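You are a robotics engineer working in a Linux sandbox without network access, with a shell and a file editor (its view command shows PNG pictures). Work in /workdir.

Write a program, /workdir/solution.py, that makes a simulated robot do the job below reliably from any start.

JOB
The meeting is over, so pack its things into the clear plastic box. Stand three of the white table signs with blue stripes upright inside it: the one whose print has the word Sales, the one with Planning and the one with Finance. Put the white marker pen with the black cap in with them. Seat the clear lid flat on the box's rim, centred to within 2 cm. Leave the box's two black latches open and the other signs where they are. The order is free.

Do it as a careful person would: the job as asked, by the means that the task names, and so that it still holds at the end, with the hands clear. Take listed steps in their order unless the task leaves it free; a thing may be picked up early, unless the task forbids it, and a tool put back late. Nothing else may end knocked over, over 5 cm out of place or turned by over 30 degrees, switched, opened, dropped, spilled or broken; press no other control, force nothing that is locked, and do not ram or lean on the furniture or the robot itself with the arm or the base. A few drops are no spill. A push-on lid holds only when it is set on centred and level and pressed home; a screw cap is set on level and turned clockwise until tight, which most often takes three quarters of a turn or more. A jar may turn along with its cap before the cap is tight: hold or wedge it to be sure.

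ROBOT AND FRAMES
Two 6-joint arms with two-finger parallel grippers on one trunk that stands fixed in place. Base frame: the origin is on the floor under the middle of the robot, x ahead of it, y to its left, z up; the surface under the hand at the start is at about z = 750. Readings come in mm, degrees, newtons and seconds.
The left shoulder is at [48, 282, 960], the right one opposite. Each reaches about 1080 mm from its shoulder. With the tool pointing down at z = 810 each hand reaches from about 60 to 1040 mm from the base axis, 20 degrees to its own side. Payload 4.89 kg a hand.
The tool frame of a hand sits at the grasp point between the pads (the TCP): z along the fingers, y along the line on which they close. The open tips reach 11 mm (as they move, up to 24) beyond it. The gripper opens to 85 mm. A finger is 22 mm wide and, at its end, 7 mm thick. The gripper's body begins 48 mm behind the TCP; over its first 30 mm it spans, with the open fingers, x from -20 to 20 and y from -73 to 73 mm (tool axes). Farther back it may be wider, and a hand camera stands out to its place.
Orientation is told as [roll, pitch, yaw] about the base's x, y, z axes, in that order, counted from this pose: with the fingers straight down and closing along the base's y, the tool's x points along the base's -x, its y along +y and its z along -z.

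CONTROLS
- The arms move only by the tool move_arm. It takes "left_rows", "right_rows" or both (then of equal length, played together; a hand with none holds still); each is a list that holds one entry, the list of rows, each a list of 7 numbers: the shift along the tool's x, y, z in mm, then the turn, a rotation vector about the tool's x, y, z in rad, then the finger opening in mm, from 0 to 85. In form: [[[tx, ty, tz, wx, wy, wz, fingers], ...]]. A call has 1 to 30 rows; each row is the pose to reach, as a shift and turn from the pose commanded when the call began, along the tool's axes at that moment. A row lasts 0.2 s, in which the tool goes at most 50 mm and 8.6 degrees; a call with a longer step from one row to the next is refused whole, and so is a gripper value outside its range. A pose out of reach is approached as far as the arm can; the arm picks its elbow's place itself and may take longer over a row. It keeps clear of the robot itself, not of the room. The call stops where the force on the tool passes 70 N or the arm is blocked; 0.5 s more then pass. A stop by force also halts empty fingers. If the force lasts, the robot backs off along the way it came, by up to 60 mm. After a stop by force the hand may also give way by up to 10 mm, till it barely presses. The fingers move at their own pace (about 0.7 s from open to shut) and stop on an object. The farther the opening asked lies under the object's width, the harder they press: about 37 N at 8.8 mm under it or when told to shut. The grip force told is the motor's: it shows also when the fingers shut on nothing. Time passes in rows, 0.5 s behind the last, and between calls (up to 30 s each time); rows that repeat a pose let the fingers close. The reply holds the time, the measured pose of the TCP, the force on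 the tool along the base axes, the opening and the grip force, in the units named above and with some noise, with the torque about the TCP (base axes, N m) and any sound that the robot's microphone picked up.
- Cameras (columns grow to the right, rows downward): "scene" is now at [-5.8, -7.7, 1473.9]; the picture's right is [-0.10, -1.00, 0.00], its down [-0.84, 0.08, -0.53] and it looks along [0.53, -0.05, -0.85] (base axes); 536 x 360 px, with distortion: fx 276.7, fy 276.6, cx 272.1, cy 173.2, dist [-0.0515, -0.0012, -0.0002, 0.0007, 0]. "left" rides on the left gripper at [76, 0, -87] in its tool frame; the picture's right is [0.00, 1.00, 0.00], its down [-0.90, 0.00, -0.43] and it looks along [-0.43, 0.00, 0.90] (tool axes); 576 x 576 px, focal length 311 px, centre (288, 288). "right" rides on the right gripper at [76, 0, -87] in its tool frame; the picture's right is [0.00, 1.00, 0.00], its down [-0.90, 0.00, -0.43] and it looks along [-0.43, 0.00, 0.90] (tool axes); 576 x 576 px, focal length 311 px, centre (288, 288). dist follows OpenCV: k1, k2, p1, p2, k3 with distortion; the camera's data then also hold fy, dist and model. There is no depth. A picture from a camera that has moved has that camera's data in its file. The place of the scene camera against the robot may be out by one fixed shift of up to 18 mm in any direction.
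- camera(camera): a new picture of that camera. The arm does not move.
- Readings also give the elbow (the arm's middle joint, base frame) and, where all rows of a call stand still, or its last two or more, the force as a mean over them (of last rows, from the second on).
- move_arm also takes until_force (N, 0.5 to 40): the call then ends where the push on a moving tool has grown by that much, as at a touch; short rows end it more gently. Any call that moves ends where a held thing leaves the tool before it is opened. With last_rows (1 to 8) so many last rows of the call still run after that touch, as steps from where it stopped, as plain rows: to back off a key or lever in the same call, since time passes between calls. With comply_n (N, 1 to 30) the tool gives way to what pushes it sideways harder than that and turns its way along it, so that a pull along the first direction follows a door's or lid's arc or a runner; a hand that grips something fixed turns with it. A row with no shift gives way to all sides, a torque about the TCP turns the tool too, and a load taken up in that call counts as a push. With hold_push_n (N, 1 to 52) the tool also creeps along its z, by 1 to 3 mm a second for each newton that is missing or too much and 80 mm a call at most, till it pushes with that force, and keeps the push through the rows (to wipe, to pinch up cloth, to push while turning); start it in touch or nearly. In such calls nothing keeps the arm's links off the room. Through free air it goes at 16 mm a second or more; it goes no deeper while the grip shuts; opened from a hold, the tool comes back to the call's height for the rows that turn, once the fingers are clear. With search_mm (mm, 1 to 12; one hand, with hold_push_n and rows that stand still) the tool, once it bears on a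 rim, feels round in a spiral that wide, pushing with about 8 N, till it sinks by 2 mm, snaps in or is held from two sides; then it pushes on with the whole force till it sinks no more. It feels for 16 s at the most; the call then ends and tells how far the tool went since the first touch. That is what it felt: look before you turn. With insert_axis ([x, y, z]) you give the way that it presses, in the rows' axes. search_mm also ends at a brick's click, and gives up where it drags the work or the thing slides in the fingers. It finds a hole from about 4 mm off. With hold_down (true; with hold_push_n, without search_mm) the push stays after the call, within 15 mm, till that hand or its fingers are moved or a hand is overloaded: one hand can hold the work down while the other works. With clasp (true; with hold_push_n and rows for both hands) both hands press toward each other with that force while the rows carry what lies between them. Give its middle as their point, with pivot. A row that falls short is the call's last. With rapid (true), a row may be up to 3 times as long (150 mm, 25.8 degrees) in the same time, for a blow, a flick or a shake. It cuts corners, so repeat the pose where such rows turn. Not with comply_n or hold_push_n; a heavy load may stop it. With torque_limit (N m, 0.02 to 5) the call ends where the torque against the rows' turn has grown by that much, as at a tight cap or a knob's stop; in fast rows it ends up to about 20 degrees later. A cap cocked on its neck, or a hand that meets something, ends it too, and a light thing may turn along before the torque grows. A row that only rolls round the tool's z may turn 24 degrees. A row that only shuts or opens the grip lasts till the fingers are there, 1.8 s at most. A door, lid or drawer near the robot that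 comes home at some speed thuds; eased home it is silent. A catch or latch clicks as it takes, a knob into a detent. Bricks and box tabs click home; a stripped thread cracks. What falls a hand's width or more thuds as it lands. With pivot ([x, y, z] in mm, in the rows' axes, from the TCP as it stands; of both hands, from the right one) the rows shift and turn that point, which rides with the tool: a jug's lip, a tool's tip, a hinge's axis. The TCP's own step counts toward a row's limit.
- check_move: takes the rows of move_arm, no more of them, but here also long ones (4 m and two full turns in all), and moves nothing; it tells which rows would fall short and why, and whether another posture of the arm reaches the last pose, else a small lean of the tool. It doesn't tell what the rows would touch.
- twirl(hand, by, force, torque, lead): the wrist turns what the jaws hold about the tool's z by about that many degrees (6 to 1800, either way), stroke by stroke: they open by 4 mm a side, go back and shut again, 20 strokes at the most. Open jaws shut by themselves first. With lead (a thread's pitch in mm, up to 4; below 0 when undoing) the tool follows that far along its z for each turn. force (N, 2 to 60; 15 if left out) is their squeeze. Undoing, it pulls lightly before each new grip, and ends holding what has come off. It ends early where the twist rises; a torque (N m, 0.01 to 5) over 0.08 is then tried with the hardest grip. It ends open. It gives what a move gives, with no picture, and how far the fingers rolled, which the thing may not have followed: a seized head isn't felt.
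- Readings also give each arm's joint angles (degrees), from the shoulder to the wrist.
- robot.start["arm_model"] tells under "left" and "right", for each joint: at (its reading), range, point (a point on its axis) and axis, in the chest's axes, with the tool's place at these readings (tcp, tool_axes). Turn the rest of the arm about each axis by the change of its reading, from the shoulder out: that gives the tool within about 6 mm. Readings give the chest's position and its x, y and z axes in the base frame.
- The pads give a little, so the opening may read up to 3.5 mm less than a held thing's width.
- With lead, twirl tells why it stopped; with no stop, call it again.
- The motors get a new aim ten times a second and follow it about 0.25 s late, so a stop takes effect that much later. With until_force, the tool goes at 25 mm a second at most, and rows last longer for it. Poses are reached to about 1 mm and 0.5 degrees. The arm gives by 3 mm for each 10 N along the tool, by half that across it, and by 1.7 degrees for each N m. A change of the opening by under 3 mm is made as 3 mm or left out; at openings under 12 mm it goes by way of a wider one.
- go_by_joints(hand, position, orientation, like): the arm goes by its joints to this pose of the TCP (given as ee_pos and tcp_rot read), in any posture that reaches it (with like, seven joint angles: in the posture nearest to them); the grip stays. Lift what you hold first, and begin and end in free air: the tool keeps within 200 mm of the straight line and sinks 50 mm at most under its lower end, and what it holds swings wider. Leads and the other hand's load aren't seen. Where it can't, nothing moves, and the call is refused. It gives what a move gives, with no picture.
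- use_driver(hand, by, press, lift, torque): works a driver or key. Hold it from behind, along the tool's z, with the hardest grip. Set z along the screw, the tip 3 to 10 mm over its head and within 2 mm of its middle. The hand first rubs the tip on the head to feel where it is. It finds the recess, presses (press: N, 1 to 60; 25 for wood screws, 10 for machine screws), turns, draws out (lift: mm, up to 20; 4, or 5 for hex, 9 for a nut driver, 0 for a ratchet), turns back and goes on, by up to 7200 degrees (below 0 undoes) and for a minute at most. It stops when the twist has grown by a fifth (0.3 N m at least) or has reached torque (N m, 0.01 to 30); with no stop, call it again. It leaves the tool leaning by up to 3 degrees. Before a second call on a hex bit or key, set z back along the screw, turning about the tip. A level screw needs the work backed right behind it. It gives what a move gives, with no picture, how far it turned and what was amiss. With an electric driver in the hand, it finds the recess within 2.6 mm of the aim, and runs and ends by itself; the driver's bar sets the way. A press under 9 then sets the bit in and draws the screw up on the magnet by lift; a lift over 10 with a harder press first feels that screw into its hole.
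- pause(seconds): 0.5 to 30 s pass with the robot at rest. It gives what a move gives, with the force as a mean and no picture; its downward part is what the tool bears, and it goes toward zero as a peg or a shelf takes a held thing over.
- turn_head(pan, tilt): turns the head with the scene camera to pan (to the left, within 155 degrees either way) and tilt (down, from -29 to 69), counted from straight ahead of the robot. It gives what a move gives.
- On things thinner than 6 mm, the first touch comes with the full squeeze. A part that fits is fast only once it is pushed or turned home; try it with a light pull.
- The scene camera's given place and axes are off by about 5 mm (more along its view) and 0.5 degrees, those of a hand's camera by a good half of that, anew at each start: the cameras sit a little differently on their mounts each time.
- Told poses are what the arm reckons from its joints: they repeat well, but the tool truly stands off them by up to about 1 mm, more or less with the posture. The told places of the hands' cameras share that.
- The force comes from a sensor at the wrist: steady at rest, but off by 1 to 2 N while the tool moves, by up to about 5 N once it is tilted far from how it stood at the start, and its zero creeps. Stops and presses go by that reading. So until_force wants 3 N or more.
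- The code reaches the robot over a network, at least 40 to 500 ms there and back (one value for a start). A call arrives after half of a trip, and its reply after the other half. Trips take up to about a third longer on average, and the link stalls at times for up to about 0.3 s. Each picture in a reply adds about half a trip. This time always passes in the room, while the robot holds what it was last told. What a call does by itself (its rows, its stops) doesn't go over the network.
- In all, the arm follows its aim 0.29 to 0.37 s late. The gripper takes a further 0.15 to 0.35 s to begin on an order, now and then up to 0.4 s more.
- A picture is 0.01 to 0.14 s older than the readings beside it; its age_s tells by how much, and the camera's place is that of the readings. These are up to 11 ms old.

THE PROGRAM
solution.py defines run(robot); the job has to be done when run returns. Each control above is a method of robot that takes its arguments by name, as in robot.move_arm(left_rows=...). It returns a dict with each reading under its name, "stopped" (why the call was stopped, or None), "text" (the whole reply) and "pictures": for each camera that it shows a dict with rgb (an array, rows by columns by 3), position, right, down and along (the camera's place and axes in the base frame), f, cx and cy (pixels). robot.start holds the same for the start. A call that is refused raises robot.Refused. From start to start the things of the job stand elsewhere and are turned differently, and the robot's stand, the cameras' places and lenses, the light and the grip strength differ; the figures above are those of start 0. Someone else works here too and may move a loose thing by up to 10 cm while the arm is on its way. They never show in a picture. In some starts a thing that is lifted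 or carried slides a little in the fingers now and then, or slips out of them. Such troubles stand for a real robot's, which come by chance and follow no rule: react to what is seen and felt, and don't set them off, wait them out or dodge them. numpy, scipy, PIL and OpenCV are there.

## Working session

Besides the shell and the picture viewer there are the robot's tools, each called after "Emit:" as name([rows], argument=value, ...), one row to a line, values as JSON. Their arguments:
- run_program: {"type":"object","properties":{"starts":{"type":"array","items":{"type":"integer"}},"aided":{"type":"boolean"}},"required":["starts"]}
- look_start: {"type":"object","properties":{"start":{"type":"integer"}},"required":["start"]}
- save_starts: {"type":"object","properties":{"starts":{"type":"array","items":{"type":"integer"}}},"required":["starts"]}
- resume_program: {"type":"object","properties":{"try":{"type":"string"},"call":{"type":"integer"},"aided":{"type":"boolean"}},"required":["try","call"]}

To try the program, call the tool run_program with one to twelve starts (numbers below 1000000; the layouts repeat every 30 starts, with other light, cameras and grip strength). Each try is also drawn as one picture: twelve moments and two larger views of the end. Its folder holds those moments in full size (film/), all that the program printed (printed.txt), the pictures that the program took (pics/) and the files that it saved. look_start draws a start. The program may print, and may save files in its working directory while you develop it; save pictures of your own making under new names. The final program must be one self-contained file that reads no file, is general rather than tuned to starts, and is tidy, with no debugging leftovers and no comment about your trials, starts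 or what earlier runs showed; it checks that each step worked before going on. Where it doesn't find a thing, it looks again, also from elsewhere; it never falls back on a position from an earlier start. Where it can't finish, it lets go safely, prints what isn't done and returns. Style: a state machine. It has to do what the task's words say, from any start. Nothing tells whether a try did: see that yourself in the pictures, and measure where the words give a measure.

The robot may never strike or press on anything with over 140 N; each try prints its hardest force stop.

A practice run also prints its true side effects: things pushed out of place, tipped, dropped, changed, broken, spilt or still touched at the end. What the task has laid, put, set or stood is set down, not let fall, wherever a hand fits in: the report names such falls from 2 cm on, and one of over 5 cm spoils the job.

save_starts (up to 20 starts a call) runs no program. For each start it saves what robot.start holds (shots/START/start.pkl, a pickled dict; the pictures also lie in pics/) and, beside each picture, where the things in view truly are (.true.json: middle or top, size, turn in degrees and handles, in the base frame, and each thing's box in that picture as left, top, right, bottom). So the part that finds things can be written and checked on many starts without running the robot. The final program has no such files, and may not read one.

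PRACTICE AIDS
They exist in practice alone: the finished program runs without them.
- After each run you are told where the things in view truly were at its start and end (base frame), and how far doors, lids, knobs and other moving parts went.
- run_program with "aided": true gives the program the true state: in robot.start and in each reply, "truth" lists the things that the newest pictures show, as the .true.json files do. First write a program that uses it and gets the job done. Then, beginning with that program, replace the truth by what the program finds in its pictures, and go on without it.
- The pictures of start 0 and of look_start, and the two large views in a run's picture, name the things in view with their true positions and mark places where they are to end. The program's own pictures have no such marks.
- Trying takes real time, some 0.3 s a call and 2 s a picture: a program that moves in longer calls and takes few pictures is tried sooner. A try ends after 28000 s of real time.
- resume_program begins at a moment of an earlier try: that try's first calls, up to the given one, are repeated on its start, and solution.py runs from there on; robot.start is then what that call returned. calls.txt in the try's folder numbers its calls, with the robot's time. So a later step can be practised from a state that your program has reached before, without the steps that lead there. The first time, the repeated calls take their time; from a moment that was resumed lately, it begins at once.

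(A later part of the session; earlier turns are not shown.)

```bash
cd /workdir && ls && cat build.sh && wc -l src/*.py dev/*.py && cat src/p1_geom.py
```

```text
build.sh
dev
pics
py
runs
shots
solution.py
src
src_old
start0
viz
#!/bin/bash
cd /workdir
cat src/p1_geom.py src/p2_arm.py src/p4_view.py src/p5_read.py src/p3_plan.py src/p6_job.py "$@" > solution.py
python -c "import solution"
   276 src/p1_geom.py
   191 src/p2_arm.py
   294 src/p3_plan.py
   375 src/p4_view.py
    79 src/p5_read.py
   475 src/p6_job.py
   118 dev/aided.py
    38 dev/collect.py
    30 dev/data.py
    23 dev/drop.py
    26 dev/e1.py
    26 dev/e2.py
    33 dev/e3.py
    32 dev/e4.py
    22 dev/e5.py
    25 dev/e6.py
    30 dev/e7.py
     2 dev/ed.py
    28 dev/fake.py
    41 dev/lib0.py
    11 dev/list.py
    10 dev/mont.py
    19 dev/odd.py
    29 dev/pics.py
    17 dev/replay.py
    43 dev/spy.py
     6 dev/summ.py
    74 dev/trace.py
    29 dev/vis0.py
  2402 total
"""Pack three named table signs and a marker pen into the clear box and seat its lid.

Lengths are in mm and angles in degrees, in the robot's base frame. A pose is
[x, y, z, roll, pitch, yaw] of a hand; a frame is a 4 x 4 matrix.
"""
import copy
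import enum
import functools
import itertools
from dataclasses import dataclass, field

import cv2
import numpy as np
from scipy import fft, ndimage, optimize, spatial
from scipy.spatial.transform import Rotation

# ---------------------------------------------------------------- sizes of the things

DESK = 750.0

SIGN_HALF, SIGN_FOOT, SIGN_TOP = 100.0, 25.0, 107.0
PEN_HALF, PEN_RADIUS = 67.0, 9.5
BOX_FLOOR, BOX_RIM = 4.0, 140.0
FLOOR_HALF, MOUTH_HALF, RIM_HALF = (154.0, 109.0), (175.0, 130.0), (194.0, 149.0)
LID_HALF, LID_TOP, LID_PANEL = (197.0, 152.0), 16.0, 6.0
RIDGE_WIDTH = 29.0
LID_SEAT = 131.0
SIGN_LYING = 103.0

# The desk's fittings, in the frame of its pink screen: x along the screen, y toward the robot.
SCREEN_LOW, SCREEN_TOP = 147.0, 328.0
SHELF_PLACE, SHELF_RADIUS, SHELF_TOP = (-507.0, -16.0), 100.0, 155.0
DESK_LOW, DESK_HIGH = (-760.0, 0.0), (700.0, 585.0)

# ---------------------------------------------------------------- frames and solids

DOWN = np.diag([-1.0, 1.0, -1.0, 1.0])


def shift(x=0.0, y=0.0, z=0.0):
    frame = np.eye(4)
    frame[:3, 3] = x, y, z
    return frame


def turn(axis, degrees):
    frame = np.eye(4)
    i, j = {"x": (1, 2), "y": (2, 0), "z": (0, 1)}[axis]
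    c, s = np.cos(np.radians(degrees)), np.sin(np.radians(degrees))
    frame[i, i], frame[i, j], frame[j, i], frame[j, j] = c, -s, s, c
    return frame


def standing(x, y, yaw, z=DESK):
    return shift(x, y, z) @ turn("z", yaw)


def tipped(degrees):
    """A sign tipped over the edge of its foot that it then leans toward."""
    edge = -np.sign(degrees) * SIGN_FOOT
    return shift(y=edge) @ turn("x", degrees) @ shift(y=-edge)


def inverse(frame):
    return np.linalg.inv(frame)


def apply(frame, points):
    return np.asarray(points, float) @ frame[:3, :3].T + frame[:3, 3]


def heading(frame):
    return float(np.degrees(np.arctan2(frame[1, 0], frame[0, 0])))


def lean(frame):
    return float(np.degrees(np.arccos(np.clip(frame[2, 2], -1, 1))))


def wrap(angle, period=360.0):
    return (angle + period / 2) % period - period / 2


def apart(a, b):
    """Level distance between the origins of two frames."""
    return float(np.linalg.norm(a[:2, 3] - b[:2, 3]))


def frames_of(poses):
    poses = np.asarray(poses, float)
    flat = poses.reshape(-1, 6)
    frames = np.tile(np.eye(4), (len(flat), 1, 1))
    frames[:, :3, :3] = Rotation.from_euler("xyz", flat[:, 3:], degrees=True).as_matrix()
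    frames[:, :3, 3] = flat[:, :3]
    return (frames @ DOWN).reshape(poses.shape[:-1] + (4, 4))


def pose_of(frame):
    r = frame @ DOWN
    angles = np.arctan2([r[2, 1], -r[2, 0], r[1, 0]], [r[2, 2], np.hypot(r[2, 1], r[2, 2]), r[0, 0]])
    return np.r_[frame[:3, 3], np.degrees(angles)]


def moved(pose, x=0.0, y=0.0, z=0.0):
    return pose + [x, y, z, 0, 0, 0]


def at_height(pose, z):
    return moved(pose, z=z - pose[2])


def backed(pose, distance):
    """The pose drawn back along its fingers."""
    return moved(pose, *(-distance * frames_of(pose)[:3, 2]))


def sample_path(poses, step, turn_step):
    """Poses along straight legs, the first given one left out."""
    out = []
    for a, b in zip(poses[:-1], poses[1:]):
        count = max(np.linalg.norm(b[:3] - a[:3]) / step, np.linalg.norm(b[3:] - a[3:]) / turn_step, 1)
        out.append(np.linspace(a, b, int(np.ceil(count)) + 1)[1:])
    return np.concatenate(out)


def outline_distance(x, y, half_x, half_y, corner):
    """Signed distance from a rectangle with round corners."""
    dx, dy = np.abs(x) - half_x + corner, np.abs(y) - half_y + corner
    return np.hypot(np.maximum(dx, 0), np.maximum(dy, 0)) + np.minimum(np.maximum(dx, dy), 0) - corner


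def extrude(level, z, low, high):
    """Signed distance from a prism, given that from its cross-section."""
    upright = np.maximum(low - z, z - high)
    return np.hypot(np.maximum(level, 0), np.maximum(upright, 0)) + np.minimum(np.maximum(level, upright), 0)


def block(p, half_x, half_y, low, high, corner=0.0):
    return extrude(outline_distance(p[:, 0], p[:, 1], half_x, half_y, corner), p[:, 2], low, high)


def sign_solid(p):
    return np.minimum(block(p, SIGN_HALF, 2.5, 0, SIGN_TOP), block(p, SIGN_HALF, SIGN_FOOT, 0, 4))


def pen_solid(p):
    return block(p, PEN_HALF, PEN_RADIUS + 1, 0, 2 * PEN_RADIUS + 2)


def lid_solid(p):
    edge = outline_distance(p[:, 0], p[:, 1], *LID_HALF, 35)
    ridge = np.abs(edge + RIDGE_WIDTH / 2) - RIDGE_WIDTH / 2
    return np.minimum(extrude(edge, p[:, 2], 0, LID_PANEL), extrude(ridge, p[:, 2], 0, LID_TOP))


def box_solid(p):
    x, y, z = p.T
    flare = (MOUTH_HALF[0] - FLOOR_HALF[0]) * np.clip(z / 110, 0, 1)
    wall = outline_distance(x, y, FLOOR_HALF[0] + flare, FLOOR_HALF[1] + flare, 12 + flare)
    mouth = outline_distance(x, y, *MOUTH_HALF, 30)
    rim = outline_distance(x, y, *RIM_HALF, 35)
    latch = outline_distance(np.abs(x) - 204, y, 18, 62, 4)
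    lugs = outline_distance(np.abs(x) - 195, y, 12, 70, 2)
    return np.minimum.reduce([
        extrude(np.abs(wall - 2) - 2, z, 0, BOX_RIM),
        extrude(np.maximum(rim, -mouth), z, BOX_RIM - 14, BOX_RIM),
        extrude(latch, z, 88, 128),
        extrude(lugs, z, 115, BOX_RIM + 5)])


def screen_solid(p):
    return np.minimum.reduce([
        block(p + [0, 13, 0], 410, 13, SCREEN_LOW - 12, SCREEN_TOP + 4),
        block(p + [80, 11, 0], 530, 21, SCREEN_LOW - 48, SCREEN_LOW - 6),
        block(p + [-428, 11, 0], 22, 21, 0, SCREEN_LOW),
        block(p + [575, 11, 0], 22, 21, 0, SCREEN_LOW)])


def shelf_solid(p):
    """The disc with the small things on it, and the tall canister at its back."""
    disc = np.hypot(p[:, 0], p[:, 1]) - SHELF_RADIUS
    canister = np.hypot(p[:, 0] + 7, p[:, 1] + 50) - 48
    return np.minimum(extrude(disc, p[:, 2], SHELF_TOP - 18, SHELF_TOP + 28),
                      extrude(canister, p[:, 2], SHELF_TOP, SHELF_TOP + 135))


def stand_solid(p):
    """The robot's own platform and the post of its head."""
    return np.minimum(block(p, 150, 600, -100, 50), block(p, 50, 50, 0, 800, 50))


def lattice(xs, ys, zs, radius):
    return np.array([(x, y, z, radius) for x in xs for y in ys for z in zs], float)


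def round_rectangle(half_x, half_y, corner, spacing):
    """Points along a rectangle with round corners, and their outward normals."""
    points, normals = [], []
    for k in range(4):
        long, short = (half_x, half_y) if k % 2 else (half_y, half_x)
        count = int(round(2 * (long - corner) / spacing))
        side = (np.arange(count) + 0.5) / count * 2 * (long - corner) - (long - corner)
        count = max(1, int(round(corner * np.pi / 2 / spacing)))
        angle = (np.arange(count) + 0.5) / count * np.pi / 2
        arc = np.c_[np.cos(angle), np.sin(angle)]
        quarter = turn("z", 90 * k)[:2, :2].T
        points += [np.c_[np.full(len(side), short), side] @ quarter,
                   (arc * corner + [short - corner, long - corner]) @ quarter]
        normals += [np.tile([1.0, 0.0], (len(side), 1)) @ quarter, arc @ quarter]
    return np.concatenate(points), np.concatenate(normals)


def _lid_balls():
    edge = round_rectangle(LID_HALF[0] - 8, LID_HALF[1] - 8, 28, 12)[0]
    return np.r_[np.c_[edge, np.full((len(edge), 2), 8.0)],
                 lattice(np.linspace(-160, 160, 11), np.linspace(-115, 115, 9), [8], 6)]


SOLIDS = {"sign": sign_solid, "pen": pen_solid, "lid": lid_solid, "box": box_solid,
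          "screen": screen_solid, "shelf": shelf_solid, "stand": stand_solid}
EXTENTS = {"sign": 150, "pen": 75, "lid": 250, "box": 290, "screen": 700, "shelf": 320, "stand": 810}
HEIGHTS = {"sign": SIGN_TOP, "pen": 2 * PEN_RADIUS, "lid": LID_TOP, "box": BOX_RIM,
           "screen": SCREEN_LOW + SCREEN_TOP, "shelf": SHELF_TOP, "hand": 0}
_SIGN_STEPS = np.linspace(2 - SIGN_HALF, SIGN_HALF - 2, 15)
BALLS = {
    "sign": np.r_[lattice(_SIGN_STEPS, [0], np.linspace(15, SIGN_TOP - 2, 6), 2),
                  lattice(_SIGN_STEPS, [2 - SIGN_FOOT, 0, SIGN_FOOT - 2], [2], 2)],
    "pen": lattice(np.linspace(9 - PEN_HALF, PEN_HALF - 9, 13), [0], [PEN_RADIUS], PEN_RADIUS),
    "lid": _lid_balls(),
    "box": lattice([-RIM_HALF[0], RIM_HALF[0]], [-RIM_HALF[1], RIM_HALF[1]], [BOX_RIM], 0)}


@dataclass(eq=False)
class Thing:
    """Something on the desk. Its frame lies under its middle, with x along its length."""
    kind: str
    frame: np.ndarray
    name: str = ""
    sure: bool = False       # a close look has confirmed the frame
    lost: bool = False       # it has to be searched for
    placed: bool = False     # it was set down by a hand, not dropped
    guessed: bool = False    # its frame comes from a search and needs a close look at once
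    rechecked: bool = False  # an approach was already broken off to look at it again
    tries: int = 0
    searches: int = 0
    mistakes: list = field(default_factory=list)  # where it was supposed to be, but was not
    eyes: list = field(default_factory=list)      # places from which it was looked for in vain
    views: list = field(default_factory=list)     # pictures of it since it last moved
    misses: list = field(default_factory=list)    # grasp poses that did not work

    @property
    def place(self):
        return self.frame[:3, 3]

    @property
    def middle(self):
        return apply(self.frame, [0, 0, HEIGHTS[self.kind] / 2])

    @property
    def face(self):
        """The normal of the side by which it is recognised."""
        return self.frame[:3, 1 if self.kind == "sign" else 2]

    @property
    def lowest(self):
        return float((self.points()[:, 2] - BALLS[self.kind][:, 3]).min())

    def points(self):
        return apply(self.frame, BALLS[self.kind][:, :3])

    def distance(self, points):
        local = apply(inverse(self.frame), points)
        distance = np.linalg.norm(local, axis=1) - EXTENTS[self.kind]
        near = distance < 100
        distance[near] = SOLIDS[self.kind](local[near])
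        return distance
```

```bash
cd /workdir && cat src/p2_arm.py
```

```text
# ---------------------------------------------------------------- arms

TOOL_LENGTH, WRIST_LINK, WRIST_OFFSET, UPPER_ARM, FOREARM = 242.0, 100.0, 134.0, 425.0, 392.0
UPPER_OFFSET, LINK_RADIUS, WRIST_LIMIT = 138.0, 56.0, 168.0
OPEN = 85.0


class Setback(Exception):
    """A step did not go as it should."""


def tip_reach(opening):
    """How far the fingertips stand beyond the grasp point."""
    return float(np.sqrt(57.15 ** 2 - (opening / 2 - 4.9) ** 2) - 32.7)


def finger_balls(opening):
    half, tip = opening / 2, tip_reach(opening)
    return np.r_[lattice([-7, 0, 7], [-half - 4, half + 4], tip - np.array([4, 12, 20, 28, 36]), 4),
                 lattice([-5, 5], [-half - 8, half + 8], tip - np.array([20, 30]), 6)]


def hand_balls(opening, camera):
    """Balls that fill the gripper behind its pads, in the tool frame."""
    half, tip = opening / 2, tip_reach(opening)
    joint = np.array([half + 18, tip - 46])
    knuckle = np.array([np.interp(opening, [0, 30, 85], [53, 58, 64]),
                        np.interp(opening, [0, 30, 85], [-57, -62, -80])])
    links = np.r_[np.linspace(joint, knuckle, 6), np.linspace(knuckle, [30, -88], 4)[1:]]
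    ring = [(27 * np.cos(a), 27 * np.sin(a), -108, 12) for a in np.arange(12) * np.pi / 6]
    return np.r_[[(x, side * y, z, 9) for y, z in links for x in (-9, 9) for side in (-1, 1)],
                 lattice([0], [-22, 0, 22], [-67, -88], 20), ring,
                 lattice([0], [0], np.arange(-135, -230, -22), 41),
                 lattice([-41], [0], [-90, -105], 21),
                 [(*(camera + [8, 0, -10]), 22), (55, 0, -110, 11)]]


def camera_frame(picture):
    frame = np.eye(4)
    frame[:3] = np.c_[picture["right"], picture["down"], picture["along"], picture["position"]]
    return frame


class Link:
    """The robot, with its newest readings."""

    def __init__(self, robot):
        self.robot = robot
        self.last = dict(robot.start)

    def call(self, control, **arguments):
        try:
            reply = getattr(self.robot, control)(**arguments)
        except self.robot.Refused as refusal:
            raise Setback(f"{control} was refused: {refusal}") from refusal
        self.last.update(reply)
        return reply


class Arm:
    """One arm: what it reads, where its links lie at a pose, and its moves."""

    def __init__(self, link, name):
        self.link, self.name = link, name
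        self.side = 1 if name == "left" else -1
        start = link.last
        self.base = np.array(start["arm_model"][name]["point"][0]) + start["chest position"]
        self.park = np.array([400.0, self.side * 560, 1150, 0, 0, 0])
        self.opening = OPEN
        self.aim = self.park
        self.aim = self.pose
        self.mount = inverse(self.frame) @ camera_frame(start["pictures"][name])
        self.lens_steps, self.lens_error = np.zeros(6), np.eye(4)
        self.load, self.load_width = None, 0.0

    @property
    def pose(self):
        pose = np.r_[self.link.last[self.name + "_ee_pos"], self.link.last[self.name + "_tcp_rot"]]
        pose[5] = self.aim[5] + wrap(pose[5] - self.aim[5])
        return pose

    @property
    def frame(self):
        return frames_of(self.pose)

    @property
    def width(self):
        return float(self.link.last[self.name + "_gripper_width"])

    @property
    def holding(self):
        return self.load is not None and self.width > 0.4 * self.load_width

    def links(self, frames):
        """For these tool frames: points along the lower and the upper arm, whether in reach, and the last joint."""
        axis = frames[:, :3, 2]
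        wrist = frames[:, :3, 3] - TOOL_LENGTH * axis
        out = wrist - self.base
        radius = np.maximum(np.hypot(out[:, 0], out[:, 1]), WRIST_OFFSET + 1)
        swing = np.arctan2(out[:, 1], out[:, 0]) + self.side * np.arcsin(WRIST_OFFSET / radius)
        ahead = np.c_[np.cos(swing), np.sin(swing), np.zeros(len(swing))]
        across = np.c_[-ahead[:, 1], ahead[:, 0], ahead[:, 2]]
        link = np.cross(axis, across)
        bend = np.linalg.norm(link, axis=1)
        link /= np.maximum(bend, 1e-6)[:, None]
        knee = wrist - WRIST_LINK * link
        far, high = ((knee - self.base) * ahead).sum(1), knee[:, 2] - self.base[2]
        span = np.hypot(far, high)
        slope = np.arctan2(high, far) + np.arccos(np.clip(
            (UPPER_ARM ** 2 + span ** 2 - FOREARM ** 2) / (2 * UPPER_ARM * span), -1, 1))
        elbow = self.base + UPPER_ARM * (np.cos(slope)[:, None] * ahead + np.sin(slope)[:, None] * [0, 0, 1])
        end = knee + self.side * WRIST_OFFSET * across
        tool_x = frames[:, :3, 0]
        twist = np.degrees(np.arctan2((np.cross(link, tool_x) * axis).sum(1), -(link * tool_x).sum(1)))
        reached = ((span < UPPER_ARM + FOREARM - 12) & (span > 150) & (far > 60) & (bend > 0.55)
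                   & (np.abs(twist) < WRIST_LIMIT))
        lower = [wrist, wrist - 25 * axis, (wrist + knee) / 2, knee, knee - 25 * link, (knee + end) / 2, end]
        lower += [end + (elbow - end) * part for part in np.linspace(0.14, 1, 7)]
        shoulder = self.base - self.side * UPPER_OFFSET * across
        upper = [(shoulder + self.base) / 2] + [shoulder + (elbow - self.base) * part for part in np.linspace(0, 1, 8)]
        return np.stack(lower, 1), np.stack(upper, 1), reached, twist

    def parked_body(self):
        """Points that fill the parked hand and arm, each to about the radius of a link."""
        frame = frames_of(self.park)
        lower, upper, _, _ = self.links(frame[None])
        return np.r_[apply(frame, [(0, 0, z) for z in (-25, -70, -130, -190)] + [(55, 0, -95)]), lower[0], upper[0]]

    def unwound(self, pose):
        """The same pose, its yaw counted so that the way there keeps the last joint in its range."""
        here = self.aim
        twist = self.links(frames_of([here, pose]))[3]
        bearings = [np.degrees(np.arctan2(p[1] - self.base[1], p[0] - self.base[0])) for p in (here, pose)]
        yaw = here[5] + wrap(bearings[1] - bearings[0]) + twist[1] - twist[0]
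        return np.r_[pose[:5], yaw + wrap(pose[5] - yaw)]

    def rows(self, poses):
        steps = inverse(frames_of(self.aim)) @ frames_of(poses)
        rows = np.c_[steps[:, :3, 3], Rotation.from_matrix(steps[:, :3, :3]).as_rotvec(),
                     np.full(len(poses), self.opening)]
        return {self.name + "_rows": [rows.tolist()]}

    def reaches(self, waypoints):
        """Whether the robot itself says that it can go this way, as far as one call can describe it."""
        poses = sample_path([self.aim, *waypoints], 150, 40)[:30]
        poses = poses[np.logical_and.accumulate(np.abs(poses[:, 5] - self.aim[5]) < 150)]
        return "every row is in reach" in self.link.call("check_move", **self.rows(poses))["text"]

    def play(self, poses, **options):
        """Go through the poses, one a row. Returns why the arm stopped early, if it did."""
        rows_per_call = 30 if np.ptp(poses[:, 5]) < 140 else 20
        for first in range(0, len(poses), rows_per_call):
            part = poses[first:first + rows_per_call]
            stopped = self.link.call("move_arm", **self.rows(part), **options)["stopped"]
            nearest = np.linalg.norm(np.c_[part[:, :3] - self.pose[:3], wrap(part[:, 3:] - self.pose[3:])], axis=1)
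            self.aim = part[np.argmin(nearest) if stopped else -1].copy()
            error = self.pose - self.aim
            short = not stopped and (np.linalg.norm(error[:3]) > 10 or np.linalg.norm(error[3:]) > 5)
            if stopped or short:
                self.aim = self.pose
            if self.load is not None and not self.holding:
                raise Setback(f"the {self.load.name} slipped out of the fingers")
            if short:
                raise Setback(f"the {self.name} arm did not reach its pose")
            if stopped:
                return stopped
        return None

    def follow(self, waypoints, step=42.0, turn_step=6.5):
        """Travel along the waypoints, easing in and out."""
        poses = sample_path([self.aim, *waypoints], step / 4, turn_step / 4)
        picks, index = [], -1
        while index < len(poses) - 1:
            left = len(poses) - 1 - index
            index += max(1, min(4, len(picks) + 1, (left + 1) // 2))
            picks.append(index)
        stopped = self.play(poses[picks])
        if stopped:
            raise Setback(f"the {self.name} arm stopped on its way: {stopped}")

    def feel(self, goal, force=4.0, step=4.0):
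        """Creep toward the goal; True if something was touched before it."""
        return bool(self.play(sample_path([self.aim, goal], step, 1.0), until_force=force))

    def grip(self, opening):
        self.opening = opening
        self.play(np.array([self.aim, self.aim]))

    def picture(self):
        return self.link.call("camera", camera=self.name)["pictures"][self.name]
```

```bash
cd /workdir && cat src/p4_view.py src/p5_read.py
```

```text
# ---------------------------------------------------------------- pictures


def blurred(image, sigma):
    return cv2.GaussianBlur(image, (0, 0), sigma) if sigma > 0.3 else image


def ramp(value, low, high):
    return np.clip((value - low) / (high - low), 0, 1)


def contrast(image, sigma, scale):
    return np.tanh((image - blurred(image, sigma)) / scale)


def marks(xs, ys, zs, weight):
    """A grid of points that share a weight."""
    return lattice(xs, ys, zs, weight / (len(xs) * len(ys) * len(zs)))


def rings(half, profile):
    """Weighted points on rings, each given by its inset from an outline, its corner radius, height and weight."""
    out = []
    for inset, corner, z, weight in profile:
        points = round_rectangle(half[0] - inset, half[1] - inset, corner, 12)[0]
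        out.append(np.c_[points, np.tile([z, weight / len(points)], (len(points), 1))])
    return np.concatenate(out)


def pad_edges():
    """Light and dark points beside the edges of both open pads, in the tool frame."""
    pad, edges = np.linspace(-20, 8, 12), []
    for side in (-1, 1):
        for xs, y, zs, weight in (([-10], 42.8, pad, 0.1), (np.linspace(-7, 7, 8), 42.8, [11.9], 0.1),
                                  ([11], 44.4, pad, -0.1), ([11], 49.0, pad[:6], 0.05)):
            edges += [marks(xs, [side * (y - 0.7)], zs, weight), marks(xs, [side * (y + 0.7)], zs, -weight)]
    return np.concatenate(edges)


def sign_pattern():
    stripes, paper, parts = [14, 93, 100], [24, 36, 70, 84], []
    for side in (-1, 1):
        half, end, beyond = side * np.linspace(5, 95, 13), [side * 94], [side * 103]
        parts += [("violet", np.r_[marks(half, [0], stripes, 0.5), marks(half, [0], [30, 78, 114], -0.5),
                                   marks(end, [0], stripes, 0.15), marks(beyond, [0], stripes, -0.15)]),
                  ("light", np.r_[marks(half, [0], paper, 0.5), marks(half, [0], stripes, -0.5),
                                  marks(end, [0], paper, 0.15), marks(beyond, [0], paper, -0.15)])]
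    return parts


def pen_pattern():
    body, cap, axis, parts = np.linspace(-63, 17, 13), np.linspace(26, 62, 7), [PEN_RADIUS], []
    for side in (-1, 1):
        parts += [np.r_[marks(body, [0, side * 6], axis, 0.9), marks(body, [side * 13], axis, -0.9)],
                  np.r_[marks(cap, [side * 2, side * 6], axis, -0.9), marks(cap, [side * 14], axis, 0.9)]]
    across = [-5, 0, 5]
    parts += [np.r_[marks([-63], across, axis, 0.7), marks([-71], across, axis, -0.7)],
              np.r_[marks([17], across, axis, 0.5), marks([25], across, axis, -0.5)]]
    return [("white", part) for part in parts]


def screen_pattern():
    along = np.linspace(-360, 360, 40)
    edges = [marks(along, [0], [SCREEN_LOW + 4, SCREEN_TOP - 4], 1),
             marks(along, [0], [SCREEN_LOW - 4, SCREEN_TOP + 4], -1)]
    for z in np.linspace(SCREEN_LOW + 10, SCREEN_TOP - 20, 12):
        end = 404 - (z - SCREEN_LOW) / 6
        edges += [marks([4 - end, end - 4], [0], [z], 0.05), marks([-4 - end, end + 4], [0], [z], -0.05)]
    return [("pink", np.concatenate(edges))]


# A pattern is a list of parts. Each part names a cue and the points (x, y, z, weight) at which
# that cue is expected to be high (weight above zero) or low.
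PATTERNS = {
    "box": [("line", rings(RIM_HALF, [
        (38, 15, 2, 0.2), (30, 22, 2, -0.08), (46, 12, 2, -0.08), (59, 15, 2, 0.14), (17.5, 26, 112, 0.16),
        (2, 36, 130, 0.12), (4, 35, 142, 0.14), (-2, 39, 142, -0.08)]))],
    "lid": [("line", rings(LID_HALF, [
        (-4, 40, 12, -0.16), (1.5, 35, 11, 0.2), (18.5, 28, 14, -0.08), (24, 26, 14, 0.14),
        (29, 24, 3.5, 0.18), (35, 20, 4, -0.08), (51, 14, 4.5, 0.16)]))],
    "sign": sign_pattern(), "pen": pen_pattern(), "screen": screen_pattern(), "hand": [("grey", pad_edges())]}


class View:
    """A picture with its camera, and maps of the cues by which things are found in it."""

    def __init__(self, picture, arm, with_hand=False):
        self.arm = arm
        self.told = camera_frame(picture)
        self.focal = picture["f"]
        self.centre = np.array([picture["cx"], picture["cy"]]) - 0.5
        red, green, blue = cv2.split(np.log(blurred(np.float32(picture["rgb"]), 0.6) + 10))
        self.grey = (red + green + blue) / 3
        magenta = red - 2 * green + blue
        self.cues = {
            "grey": 3 * self.grey,
            "line": contrast(blurred(blue - 0.5 * red, 0.6), 3, 0.025),
            "violet": contrast(blurred(magenta, 0.8), 8, 0.2),
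            "light": contrast(self.grey, 8, 0.3),
            "white": contrast(cv2.morphologyEx(self.grey + blue - red, cv2.MORPH_OPEN, np.ones((5, 5))), 14, 0.5),
            "pink": ramp(blurred(magenta, 1.5), 0.0, 0.07) * ramp(red - blue, 0.05, 0.2)}
        self.free = np.ones_like(self.grey)
        self.maps = {}
        if not with_hand:
            hand = np.r_[hand_balls(arm.width, arm.mount[:3, 3])[:-2], finger_balls(arm.width)]
            self.hide(apply(inverse(arm.mount @ arm.lens_error), hand[:, :3]), hand[:, 3] + 3)

    @property
    def frame(self):
        return self.told @ self.arm.lens_error

    @property
    def eye(self):
        return self.frame[:3, 3]

    def pixels(self, local):
        """Columns and rows of points that are given in the camera's frame."""
        scale = self.focal / np.maximum(local[..., 2], 1e-3)
        return (np.float32(np.clip(local[..., 0] * scale + self.centre[0], -3000, 3000)),
                np.float32(np.clip(local[..., 1] * scale + self.centre[1], -3000, 3000)))

    def hide(self, centres, radii):
        """Blank the part of the picture that these balls cover."""
        rows, columns = np.mgrid[1:self.free.shape[0]:3, 1:self.free.shape[1]:3]
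        rays = np.dstack([columns - self.centre[0], rows - self.centre[1], np.full(rows.shape, self.focal)])
        rays /= np.linalg.norm(rays, axis=2, keepdims=True)
        tangents = np.sqrt(np.maximum((centres ** 2).sum(1) - radii ** 2, 0))
        clear = (rays.reshape(-1, 3) @ centres.T < tangents).all(1).reshape(rows.shape)
        self.free *= cv2.resize(np.float32(clear), self.free.shape[::-1])

    def without(self, signs):
        """A copy of the view in which the printed faces of these signs are blanked."""
        view = copy.copy(self)
        view.free, view.maps = self.free.copy(), {}
        for sign in signs:
            face = lattice(np.linspace(-SIGN_HALF, SIGN_HALF, 9), [0], np.linspace(8, SIGN_TOP + 2, 5), 0)
            local = apply(inverse(self.frame) @ sign.frame, face[:, :3])
            local = local[local[:, 2] > 30]
            if len(local):
                cv2.fillConvexPoly(view.free, cv2.convexHull(np.int32(np.c_[self.pixels(local)].round())), 0)
        view.free = cv2.erode(view.free, np.ones((3, 3)))
        return view

    def map(self, cue, sigma):
        """The cue smoothed by so many pixels, zero where the picture is blanked."""
        key = cue, min(round(2 * sigma) / 2, 8)
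        if key not in self.maps:
            self.maps[key] = blurred(self.cues[cue] * self.free, key[1])
        return self.maps[key]

    def read(self, image, local):
        return cv2.remap(image, *self.pixels(local), cv2.INTER_LINEAR, borderValue=0)

    def scale(self, point):
        """Pixels to the millimetre at this point."""
        return self.focal / max(np.linalg.norm(point - self.eye), 100)

    def match(self, kind, local_frames, sigma):
        """How well each part of the kind's pattern fits at each of these frames, given in the camera's frame."""
        turns, places = local_frames[:, :3, :3].transpose(0, 2, 1), local_frames[:, None, :3, 3]
        return np.array([self.read(self.map(cue, sigma), points[:, :3] @ turns + places) @ points[:, 3]
                         for cue, points in PATTERNS[kind]])

    def evidence(self, thing):
        return self.match(thing.kind, (inverse(self.frame) @ thing.frame)[None], 0)[:, 0]

    def shares(self, thing):
        """How much of each part of the thing's pattern lies in the picture."""
        frame = inverse(self.frame) @ thing.frame
        return np.array([np.average(self.read(self.free, apply(frame, points[:, :3])[None])[0],
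                                    weights=np.abs(points[:, 3])) for _, points in PATTERNS[thing.kind]])

    def legibility(self, sign):
        return legibility(self.eye, sign) * self.focal


def legibility(eye, sign):
    """The angle in radians under which a millimetre up the sign's face is seen."""
    eye = apply(inverse(sign.frame), eye) - [0, 0, SIGN_TOP / 2]
    return abs(eye[1]) / (eye @ eye)


# ---------------------------------------------------------------- finding things

FLAT, FREE = (0, 1, 5), (0, 1, 2, 3, 4, 5)
LENS_TURN = 0.12
YAW_STEP = {"box": 2, "lid": 2, "sign": 4, "pen": 8, "screen": 1}
PROOF = {"box": 0.42, "lid": 0.38, "sign": 0.33, "pen": 0.3, "screen": 0.8}


def nudges(steps, degrees):
    """Frames for small steps: three shifts in mm, three turns in units of so many degrees."""
    frames = np.tile(np.eye(4), (len(steps), 1, 1))
    frames[:, :3, :3] = Rotation.from_rotvec(steps[:, 3:] * degrees, degrees=True).as_matrix()
    frames[:, :3, 3] = steps[:, :3]
    return frames


def sightings(views, things):
    return [(view, thing) for thing in things for view in views if view.shares(thing).mean() > 0.05]


def fit(pairs, things, blurs, freedom=FLAT, arms=()):
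    """Move the things to where their patterns fit best in the views paired with them, from coarse to fine.

    For the arms that are given, the error of the camera's place is fitted along with them.
    """
    probes = np.r_[np.zeros((1, 6)), 0.25 * np.eye(6), -0.25 * np.eye(6)]
    movers = [*things, *arms]
    mask = np.array([np.isin(range(6), freedom)] * len(things) + [np.ones(6)] * len(arms))
    spring = np.array([np.zeros(6)] * len(things) + [[0.001, 0.001, 0.0003, 0.004, 0.004, 0.004]] * len(arms))

    def placed(mover, step):
        if mover in arms:
            return nudges(step + probes, LENS_TURN)
        centre = shift(*mover.middle)
        return centre @ nudges(step + probes, 50 / EXTENTS[mover.kind]) @ inverse(centre) @ mover.frame

    def cost(flat, blur):
        steps = flat.reshape(-1, 6)
        frames = {mover: placed(mover, step) for mover, step in zip(movers, steps)}
        total, slope = np.sum(spring * steps ** 2), 2 * spring * steps
        for view, thing in pairs:
            cameras = inverse(view.told @ frames.get(view.arm, view.arm.lens_error[None]))
            own = frames.get(thing, thing.frame[None])
            scores = view.match(thing.kind, np.r_[cameras[0] @ own, cameras[1:] @ own[0]],
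                                blur * view.scale(thing.middle)).mean(0)
            total -= scores[0]
            changes = scores[1:].reshape(-1, 2, 6)
            for mover, (more, less) in zip([m for m in (thing, view.arm) if m in frames], changes):
                slope[movers.index(mover)] -= 2 * (more - less)
        return 30 * total, 30 * (slope * mask).ravel()

    flat = np.array([np.zeros(6)] * len(things) + [arm.lens_steps for arm in arms]).ravel()
    for blur in blurs:
        flat = optimize.minimize(cost, flat, (blur,), "L-BFGS-B", jac=True,
                                 options={"maxiter": 30, "maxfun": 45, "ftol": 1e-5}).x
    for mover, step in zip(movers, flat.reshape(-1, 6)):
        if mover in arms:
            mover.lens_steps, mover.lens_error = step, placed(mover, step)[0]
        else:
            mover.frame = placed(mover, step)[0]


def calibrate(arm, pictures):
    """Find the error of the camera's place from the open pads, which stand out in the mean of its pictures."""
    view = View(dict(pictures[0], rgb=np.mean([picture["rgb"] for picture in pictures], 0)), arm, with_hand=True)
    hand = Thing("hand", view.told @ inverse(arm.mount))
    steps = np.array([(x, y, z, 0, 0, 0) for x in np.arange(-7, 7.1) for y in np.arange(-7, 7.1)
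                      for z in np.arange(-14, 14.1, 2)])
    arm.lens_steps = steps[np.argmax(view.match("hand", inverse(arm.mount @ nudges(steps, LENS_TURN)), 2)[0])]
    fit([(view, hand)], [], (0.5, 0.2), arms=[arm])
    return view, hand


def agreement(parts):
    """One score for the parts of a pattern, in which the weakest counts most."""
    return 0.3 * np.mean(parts, 0) + 0.7 * np.min(parts, 0)


def sweep(views, kind, rest, region, count, cell=4.0):
    """The best places in the region (x from, x to, y from, y to) for a thing that rests in this attitude."""
    parts = [(cue, apply(rest, points[:, :3]), points[:, 3]) for cue, points in PATTERNS[kind]]
    rim = int(max(np.hypot(*places[:, :2].T).max() for _, places, _ in parts) / cell) + 2
    xs, ys = (np.arange(low - rim * cell, high + rim * cell, cell) for low, high in (region[:2], region[2:]))
    grid = np.stack(np.meshgrid(xs, ys, 0.0, indexing="ij"), -1)[:, :, 0].astype(np.float32)
    shape = [fft.next_fast_len(len(steps), True) for steps in (xs, ys)]

    @functools.cache
    def layer(cue, z):
        """The spectrum of the cue as the views show it on a level plane."""
        image = 0
        for view in views:
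            local = (grid + np.float32([0, 0, z] - view.eye)) @ np.float32(view.frame[:3, :3])
            image = image + view.read(view.map(cue, 0.45 * cell * view.focal / max(view.eye[2] - z, 100)), local)
        return fft.rfft2(image, shape)

    def correlate(cue, places, weights):
        levels, total = np.round(places[:, 2] / 6), 0
        for level in np.unique(levels):
            chosen, kernel = levels == level, np.zeros(shape, np.float32)
            np.add.at(kernel, tuple(-np.round(places[chosen, :2].T / cell).astype(int)), weights[chosen])
            total = total + layer(cue, round(places[chosen, 2].mean())) * fft.rfft2(kernel)
        return fft.irfft2(total, shape)[rim:len(xs) - rim, rim:len(ys) - rim]

    yaws = range(0, 360 if kind == "pen" or lean(rest) > 1 else 180, YAW_STEP[kind])
    best, best_yaw = -np.inf, 0
    for yaw in range(80, 101) if kind == "screen" else yaws:
        score = agreement([correlate(cue, apply(turn("z", yaw), places), weights) for cue, places, weights in parts])
        best, best_yaw = np.maximum(best, score), np.where(score > best, yaw, best_yaw)
    peaks = np.argwhere(best == ndimage.maximum_filter(best, int(36 / cell)))
    peaks = peaks[np.argsort(-best[tuple(peaks.T)])[:count]]
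    return [Thing(kind, standing(xs[i + rim], ys[j + rim], best_yaw[i, j], 0) @ rest) for i, j in peaks]


def strength(views, thing):
    """How well the thing is seen at its frame. What the views cannot show of it counts as nearly proven."""
    shown = sum(view.shares(thing) * (min(1.0, view.legibility(thing) / 0.4) if thing.kind == "sign" else 1)
                for view in views)
    unseen = np.maximum(0, 1 - shown)
    evidence = sum(view.evidence(thing) for view in views) + 0.75 * PROOF[thing.kind] * unseen
    return float(agreement(evidence / (shown + unseen)))


def support(views, thing):
    return float(agreement(sum(view.evidence(thing) for view in views)))


def displacement(a, b):
    """How far the points of one thing lie at most from those of another of its kind."""
    return float(spatial.KDTree(a.points()).query(b.points())[0].max())


def settle(views, thing):
    """Fit the thing as it rests. If it fits clearly better tilted or raised, take that instead."""
    pairs = sightings(views, [thing])
    fit(pairs, [thing], (2.5, 0.8))
    if thing.kind in ("sign", "lid"):
        free = Thing(thing.kind, thing.frame)
        fit([(view, free) for view, _ in pairs], [free], (4, 1.5, 0.5), FREE)
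        change = displacement(Thing(thing.kind, attitude(free.frame)), Thing(thing.kind, attitude(thing.frame)))
        if change > 5 and support(views, free) > 1.1 * support(views, thing) and free.points()[:, 2].min() > DESK - 8:
            thing.frame = free.frame


def spot(views, kind, rests, region, known=(), count=2):
    """Things of this kind that the views show in the region, other than the known ones; the surest first."""
    def fresh(thing, others):
        return all(other.distance(thing.middle[None])[0] > 14 for other in others if other.kind == kind)

    found = []
    for rest in rests:
        for thing in [t for t in sweep(views, kind, rest, region, count + 2 * len(known)) if fresh(t, known)][:count]:
            settle(views, thing)
            found.append(thing)
    kept = []
    for thing in sorted(found, key=lambda thing: -support(views, thing)):
        if fresh(thing, [*known, *kept]):
            kept.append(thing)
    return kept


def distinct(views, found, known):
    """Those of the found signs whose support does not come from the pixels of known or surer ones."""
    kept = []
    for sign in found:
        rest = [view.without([*known, *kept]) for view in views]
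        if support(rest, sign) > 0.25 and strength(views, sign) > 0.22:
            kept.append(sign)
    return kept


def attitude(frame):
    """The frame without its level place and its heading."""
    return turn("z", -heading(frame)) @ shift(*-frame[:2, 3]) @ frame


def around(thing, radius):
    x, y = thing.place[:2]
    return x - radius, x + radius, y - radius, y + radius


def fallen_rests(kind):
    """Attitudes in which a thing may come to rest after a fall, the commonest first."""
    desk, rim = shift(z=DESK), shift(z=DESK + BOX_RIM)
    if kind == "sign":
        return [[desk, desk @ tipped(SIGN_LYING)],
                [desk @ tipped(35), desk @ tipped(68), rim, rim @ tipped(90),
                 shift(z=DESK + 60) @ turn("y", 35), shift(z=DESK + 60) @ turn("y", 35) @ tipped(90),
                 shift(z=DESK + 60) @ turn("y", -35) @ tipped(90)]]
    if kind == "lid":
        return [[desk, rim], [shift(z=DESK + 80) @ turn(axis, slope) for axis, slope in (("x", 32), ("y", 24))]
                + [rim @ turn(axis, 12) for axis in "xy"]]
    return [[desk]]


# ---------------------------------------------------------------- reading the signs

WORD_PROOF = 0.84
# The three words in the signs' typeface, one character to the millimetre.
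WORDS = {
    "Sales": """
        ......................................
        ......................................
        ...................+..................
        ...++++++..........#+.................
        ..+##++++.........+##.................
        ..###..++...++++..+##..++++...+++++...
        ..+##......+#++#+..##.+##+#+..##+++...
        ...++++++...+++##..##.##++##++##+++...
        ....++++#+.+++###..##.###+##+.##+++...
        .......+##+##+###..##.##+++#..+++##+..
        ..+++..+#####++##.+##.##+.+#..+..+#+..
        ..+++++##++##++##.+#+.+#++++..++.+#+..
        ...++++++..++++++..+...++++...++.++...
        ......................................
        ......................................""",
    "Planning": """
        ...........................................................
        ...........................................................
        ............+..........................+...................
        ...#+++++..+#.........................++...................
        ..+##..+#+.##.........................++...................
        ..+#+...##.##...++++..++++++..++++++..++..++++++..+++++#...
        ..+#+..+#+.##..++.+#..+#+.+#+.##+.+#..+#..##+.##..##..##+..
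        ..+##.+##..+#..+++##+.+#+.+#+.##..+#+.+#..##..##..##..+#+..
        ..+##+++...##..+++##+.+#...#+.##..+#+.+#..##..+#++#+..+#+..
        ..+#+......##++##+##+.+#...#+.##..+#+.+#..##..+#+.##..##+..
        ..+#+......##++#+++#+.##...#+.##..+#+.+#..##..+#..+#+.##+..
        ..++.......++..++++++.++...++.++...+..++..++...+..+#+.##...
        ..................................................+#+.##...
        ...................................................+++++...
        ...........................................................""",
    "Finance": """
        ........................................................
        ........................................................
        ........................................................
        ...++++++..++...........................................
        ...##++++..++...........................................
        ..+##......+#...+++++....+++....+++++....++++....+++....
        ...##......+#..+##++#+..+++++..+##++#+..+#++++..##++#...
        ...##+.....##..###.+##.....##..##+.+##..##..++.+#+.+#+..
        ...##++++..##..##+..##.....##+.##+..##.+#+.....###++#+..
        ...##+..+..##..##...##..#++##+.##...##.+#+.....###.+++..
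        ...##......##..##+..##+##+.##+.##...##.+##.....##+..+...
        ...##......##..+#...##+##+.##+.##...##..+#.+++.+#+.++...
        ...++......++..++...++.+++.+++.++...++...++++...+++++...
        ........................................................
        ........................................................"""}


def word_scores(view, sign):
    """For each word, how well all of its letters are met somewhere on the sign's line of print."""
    face = sign.frame @ turn("z", 180 if apply(inverse(sign.frame), view.eye)[1] > 0 else 0)
    band = np.stack(np.meshgrid(np.arange(-97, 97, 0.5), 0.0, np.arange(64, 41, -0.5), indexing="ij"), -1)[:, 0]
    ink = -view.read(view.grey, apply(inverse(view.frame) @ face, band)).T
    scores = {}
    for word, art in WORDS.items():
        letters = np.float32([[".+#".index(mark) for mark in row] for row in art.split()])
        letters = blurred(cv2.resize(letters, None, fx=2, fy=2), 1.0)
        places = ink.shape[1] - letters.shape[1] + 1
        cuts = np.linspace(0, letters.shape[1], letters.shape[1] // 26 + 1).astype(int)
        pieces = [cv2.matchTemplate(ink[:, a:b + places - 1], letters[:, a:b], cv2.TM_CCOEFF_NORMED)
                  for a, b in zip(cuts[:-1], cuts[1:])]
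        scores[word] = float(agreement([ndimage.maximum_filter(piece, 3) for piece in pieces]).max())
    return scores


def read(view, sign):
    """The word that the sign shows, if it is one of the three."""
    scores = word_scores(view, sign)
    word = max(scores, key=scores.get)
    return word if scores[word] >= WORD_PROOF else None
```

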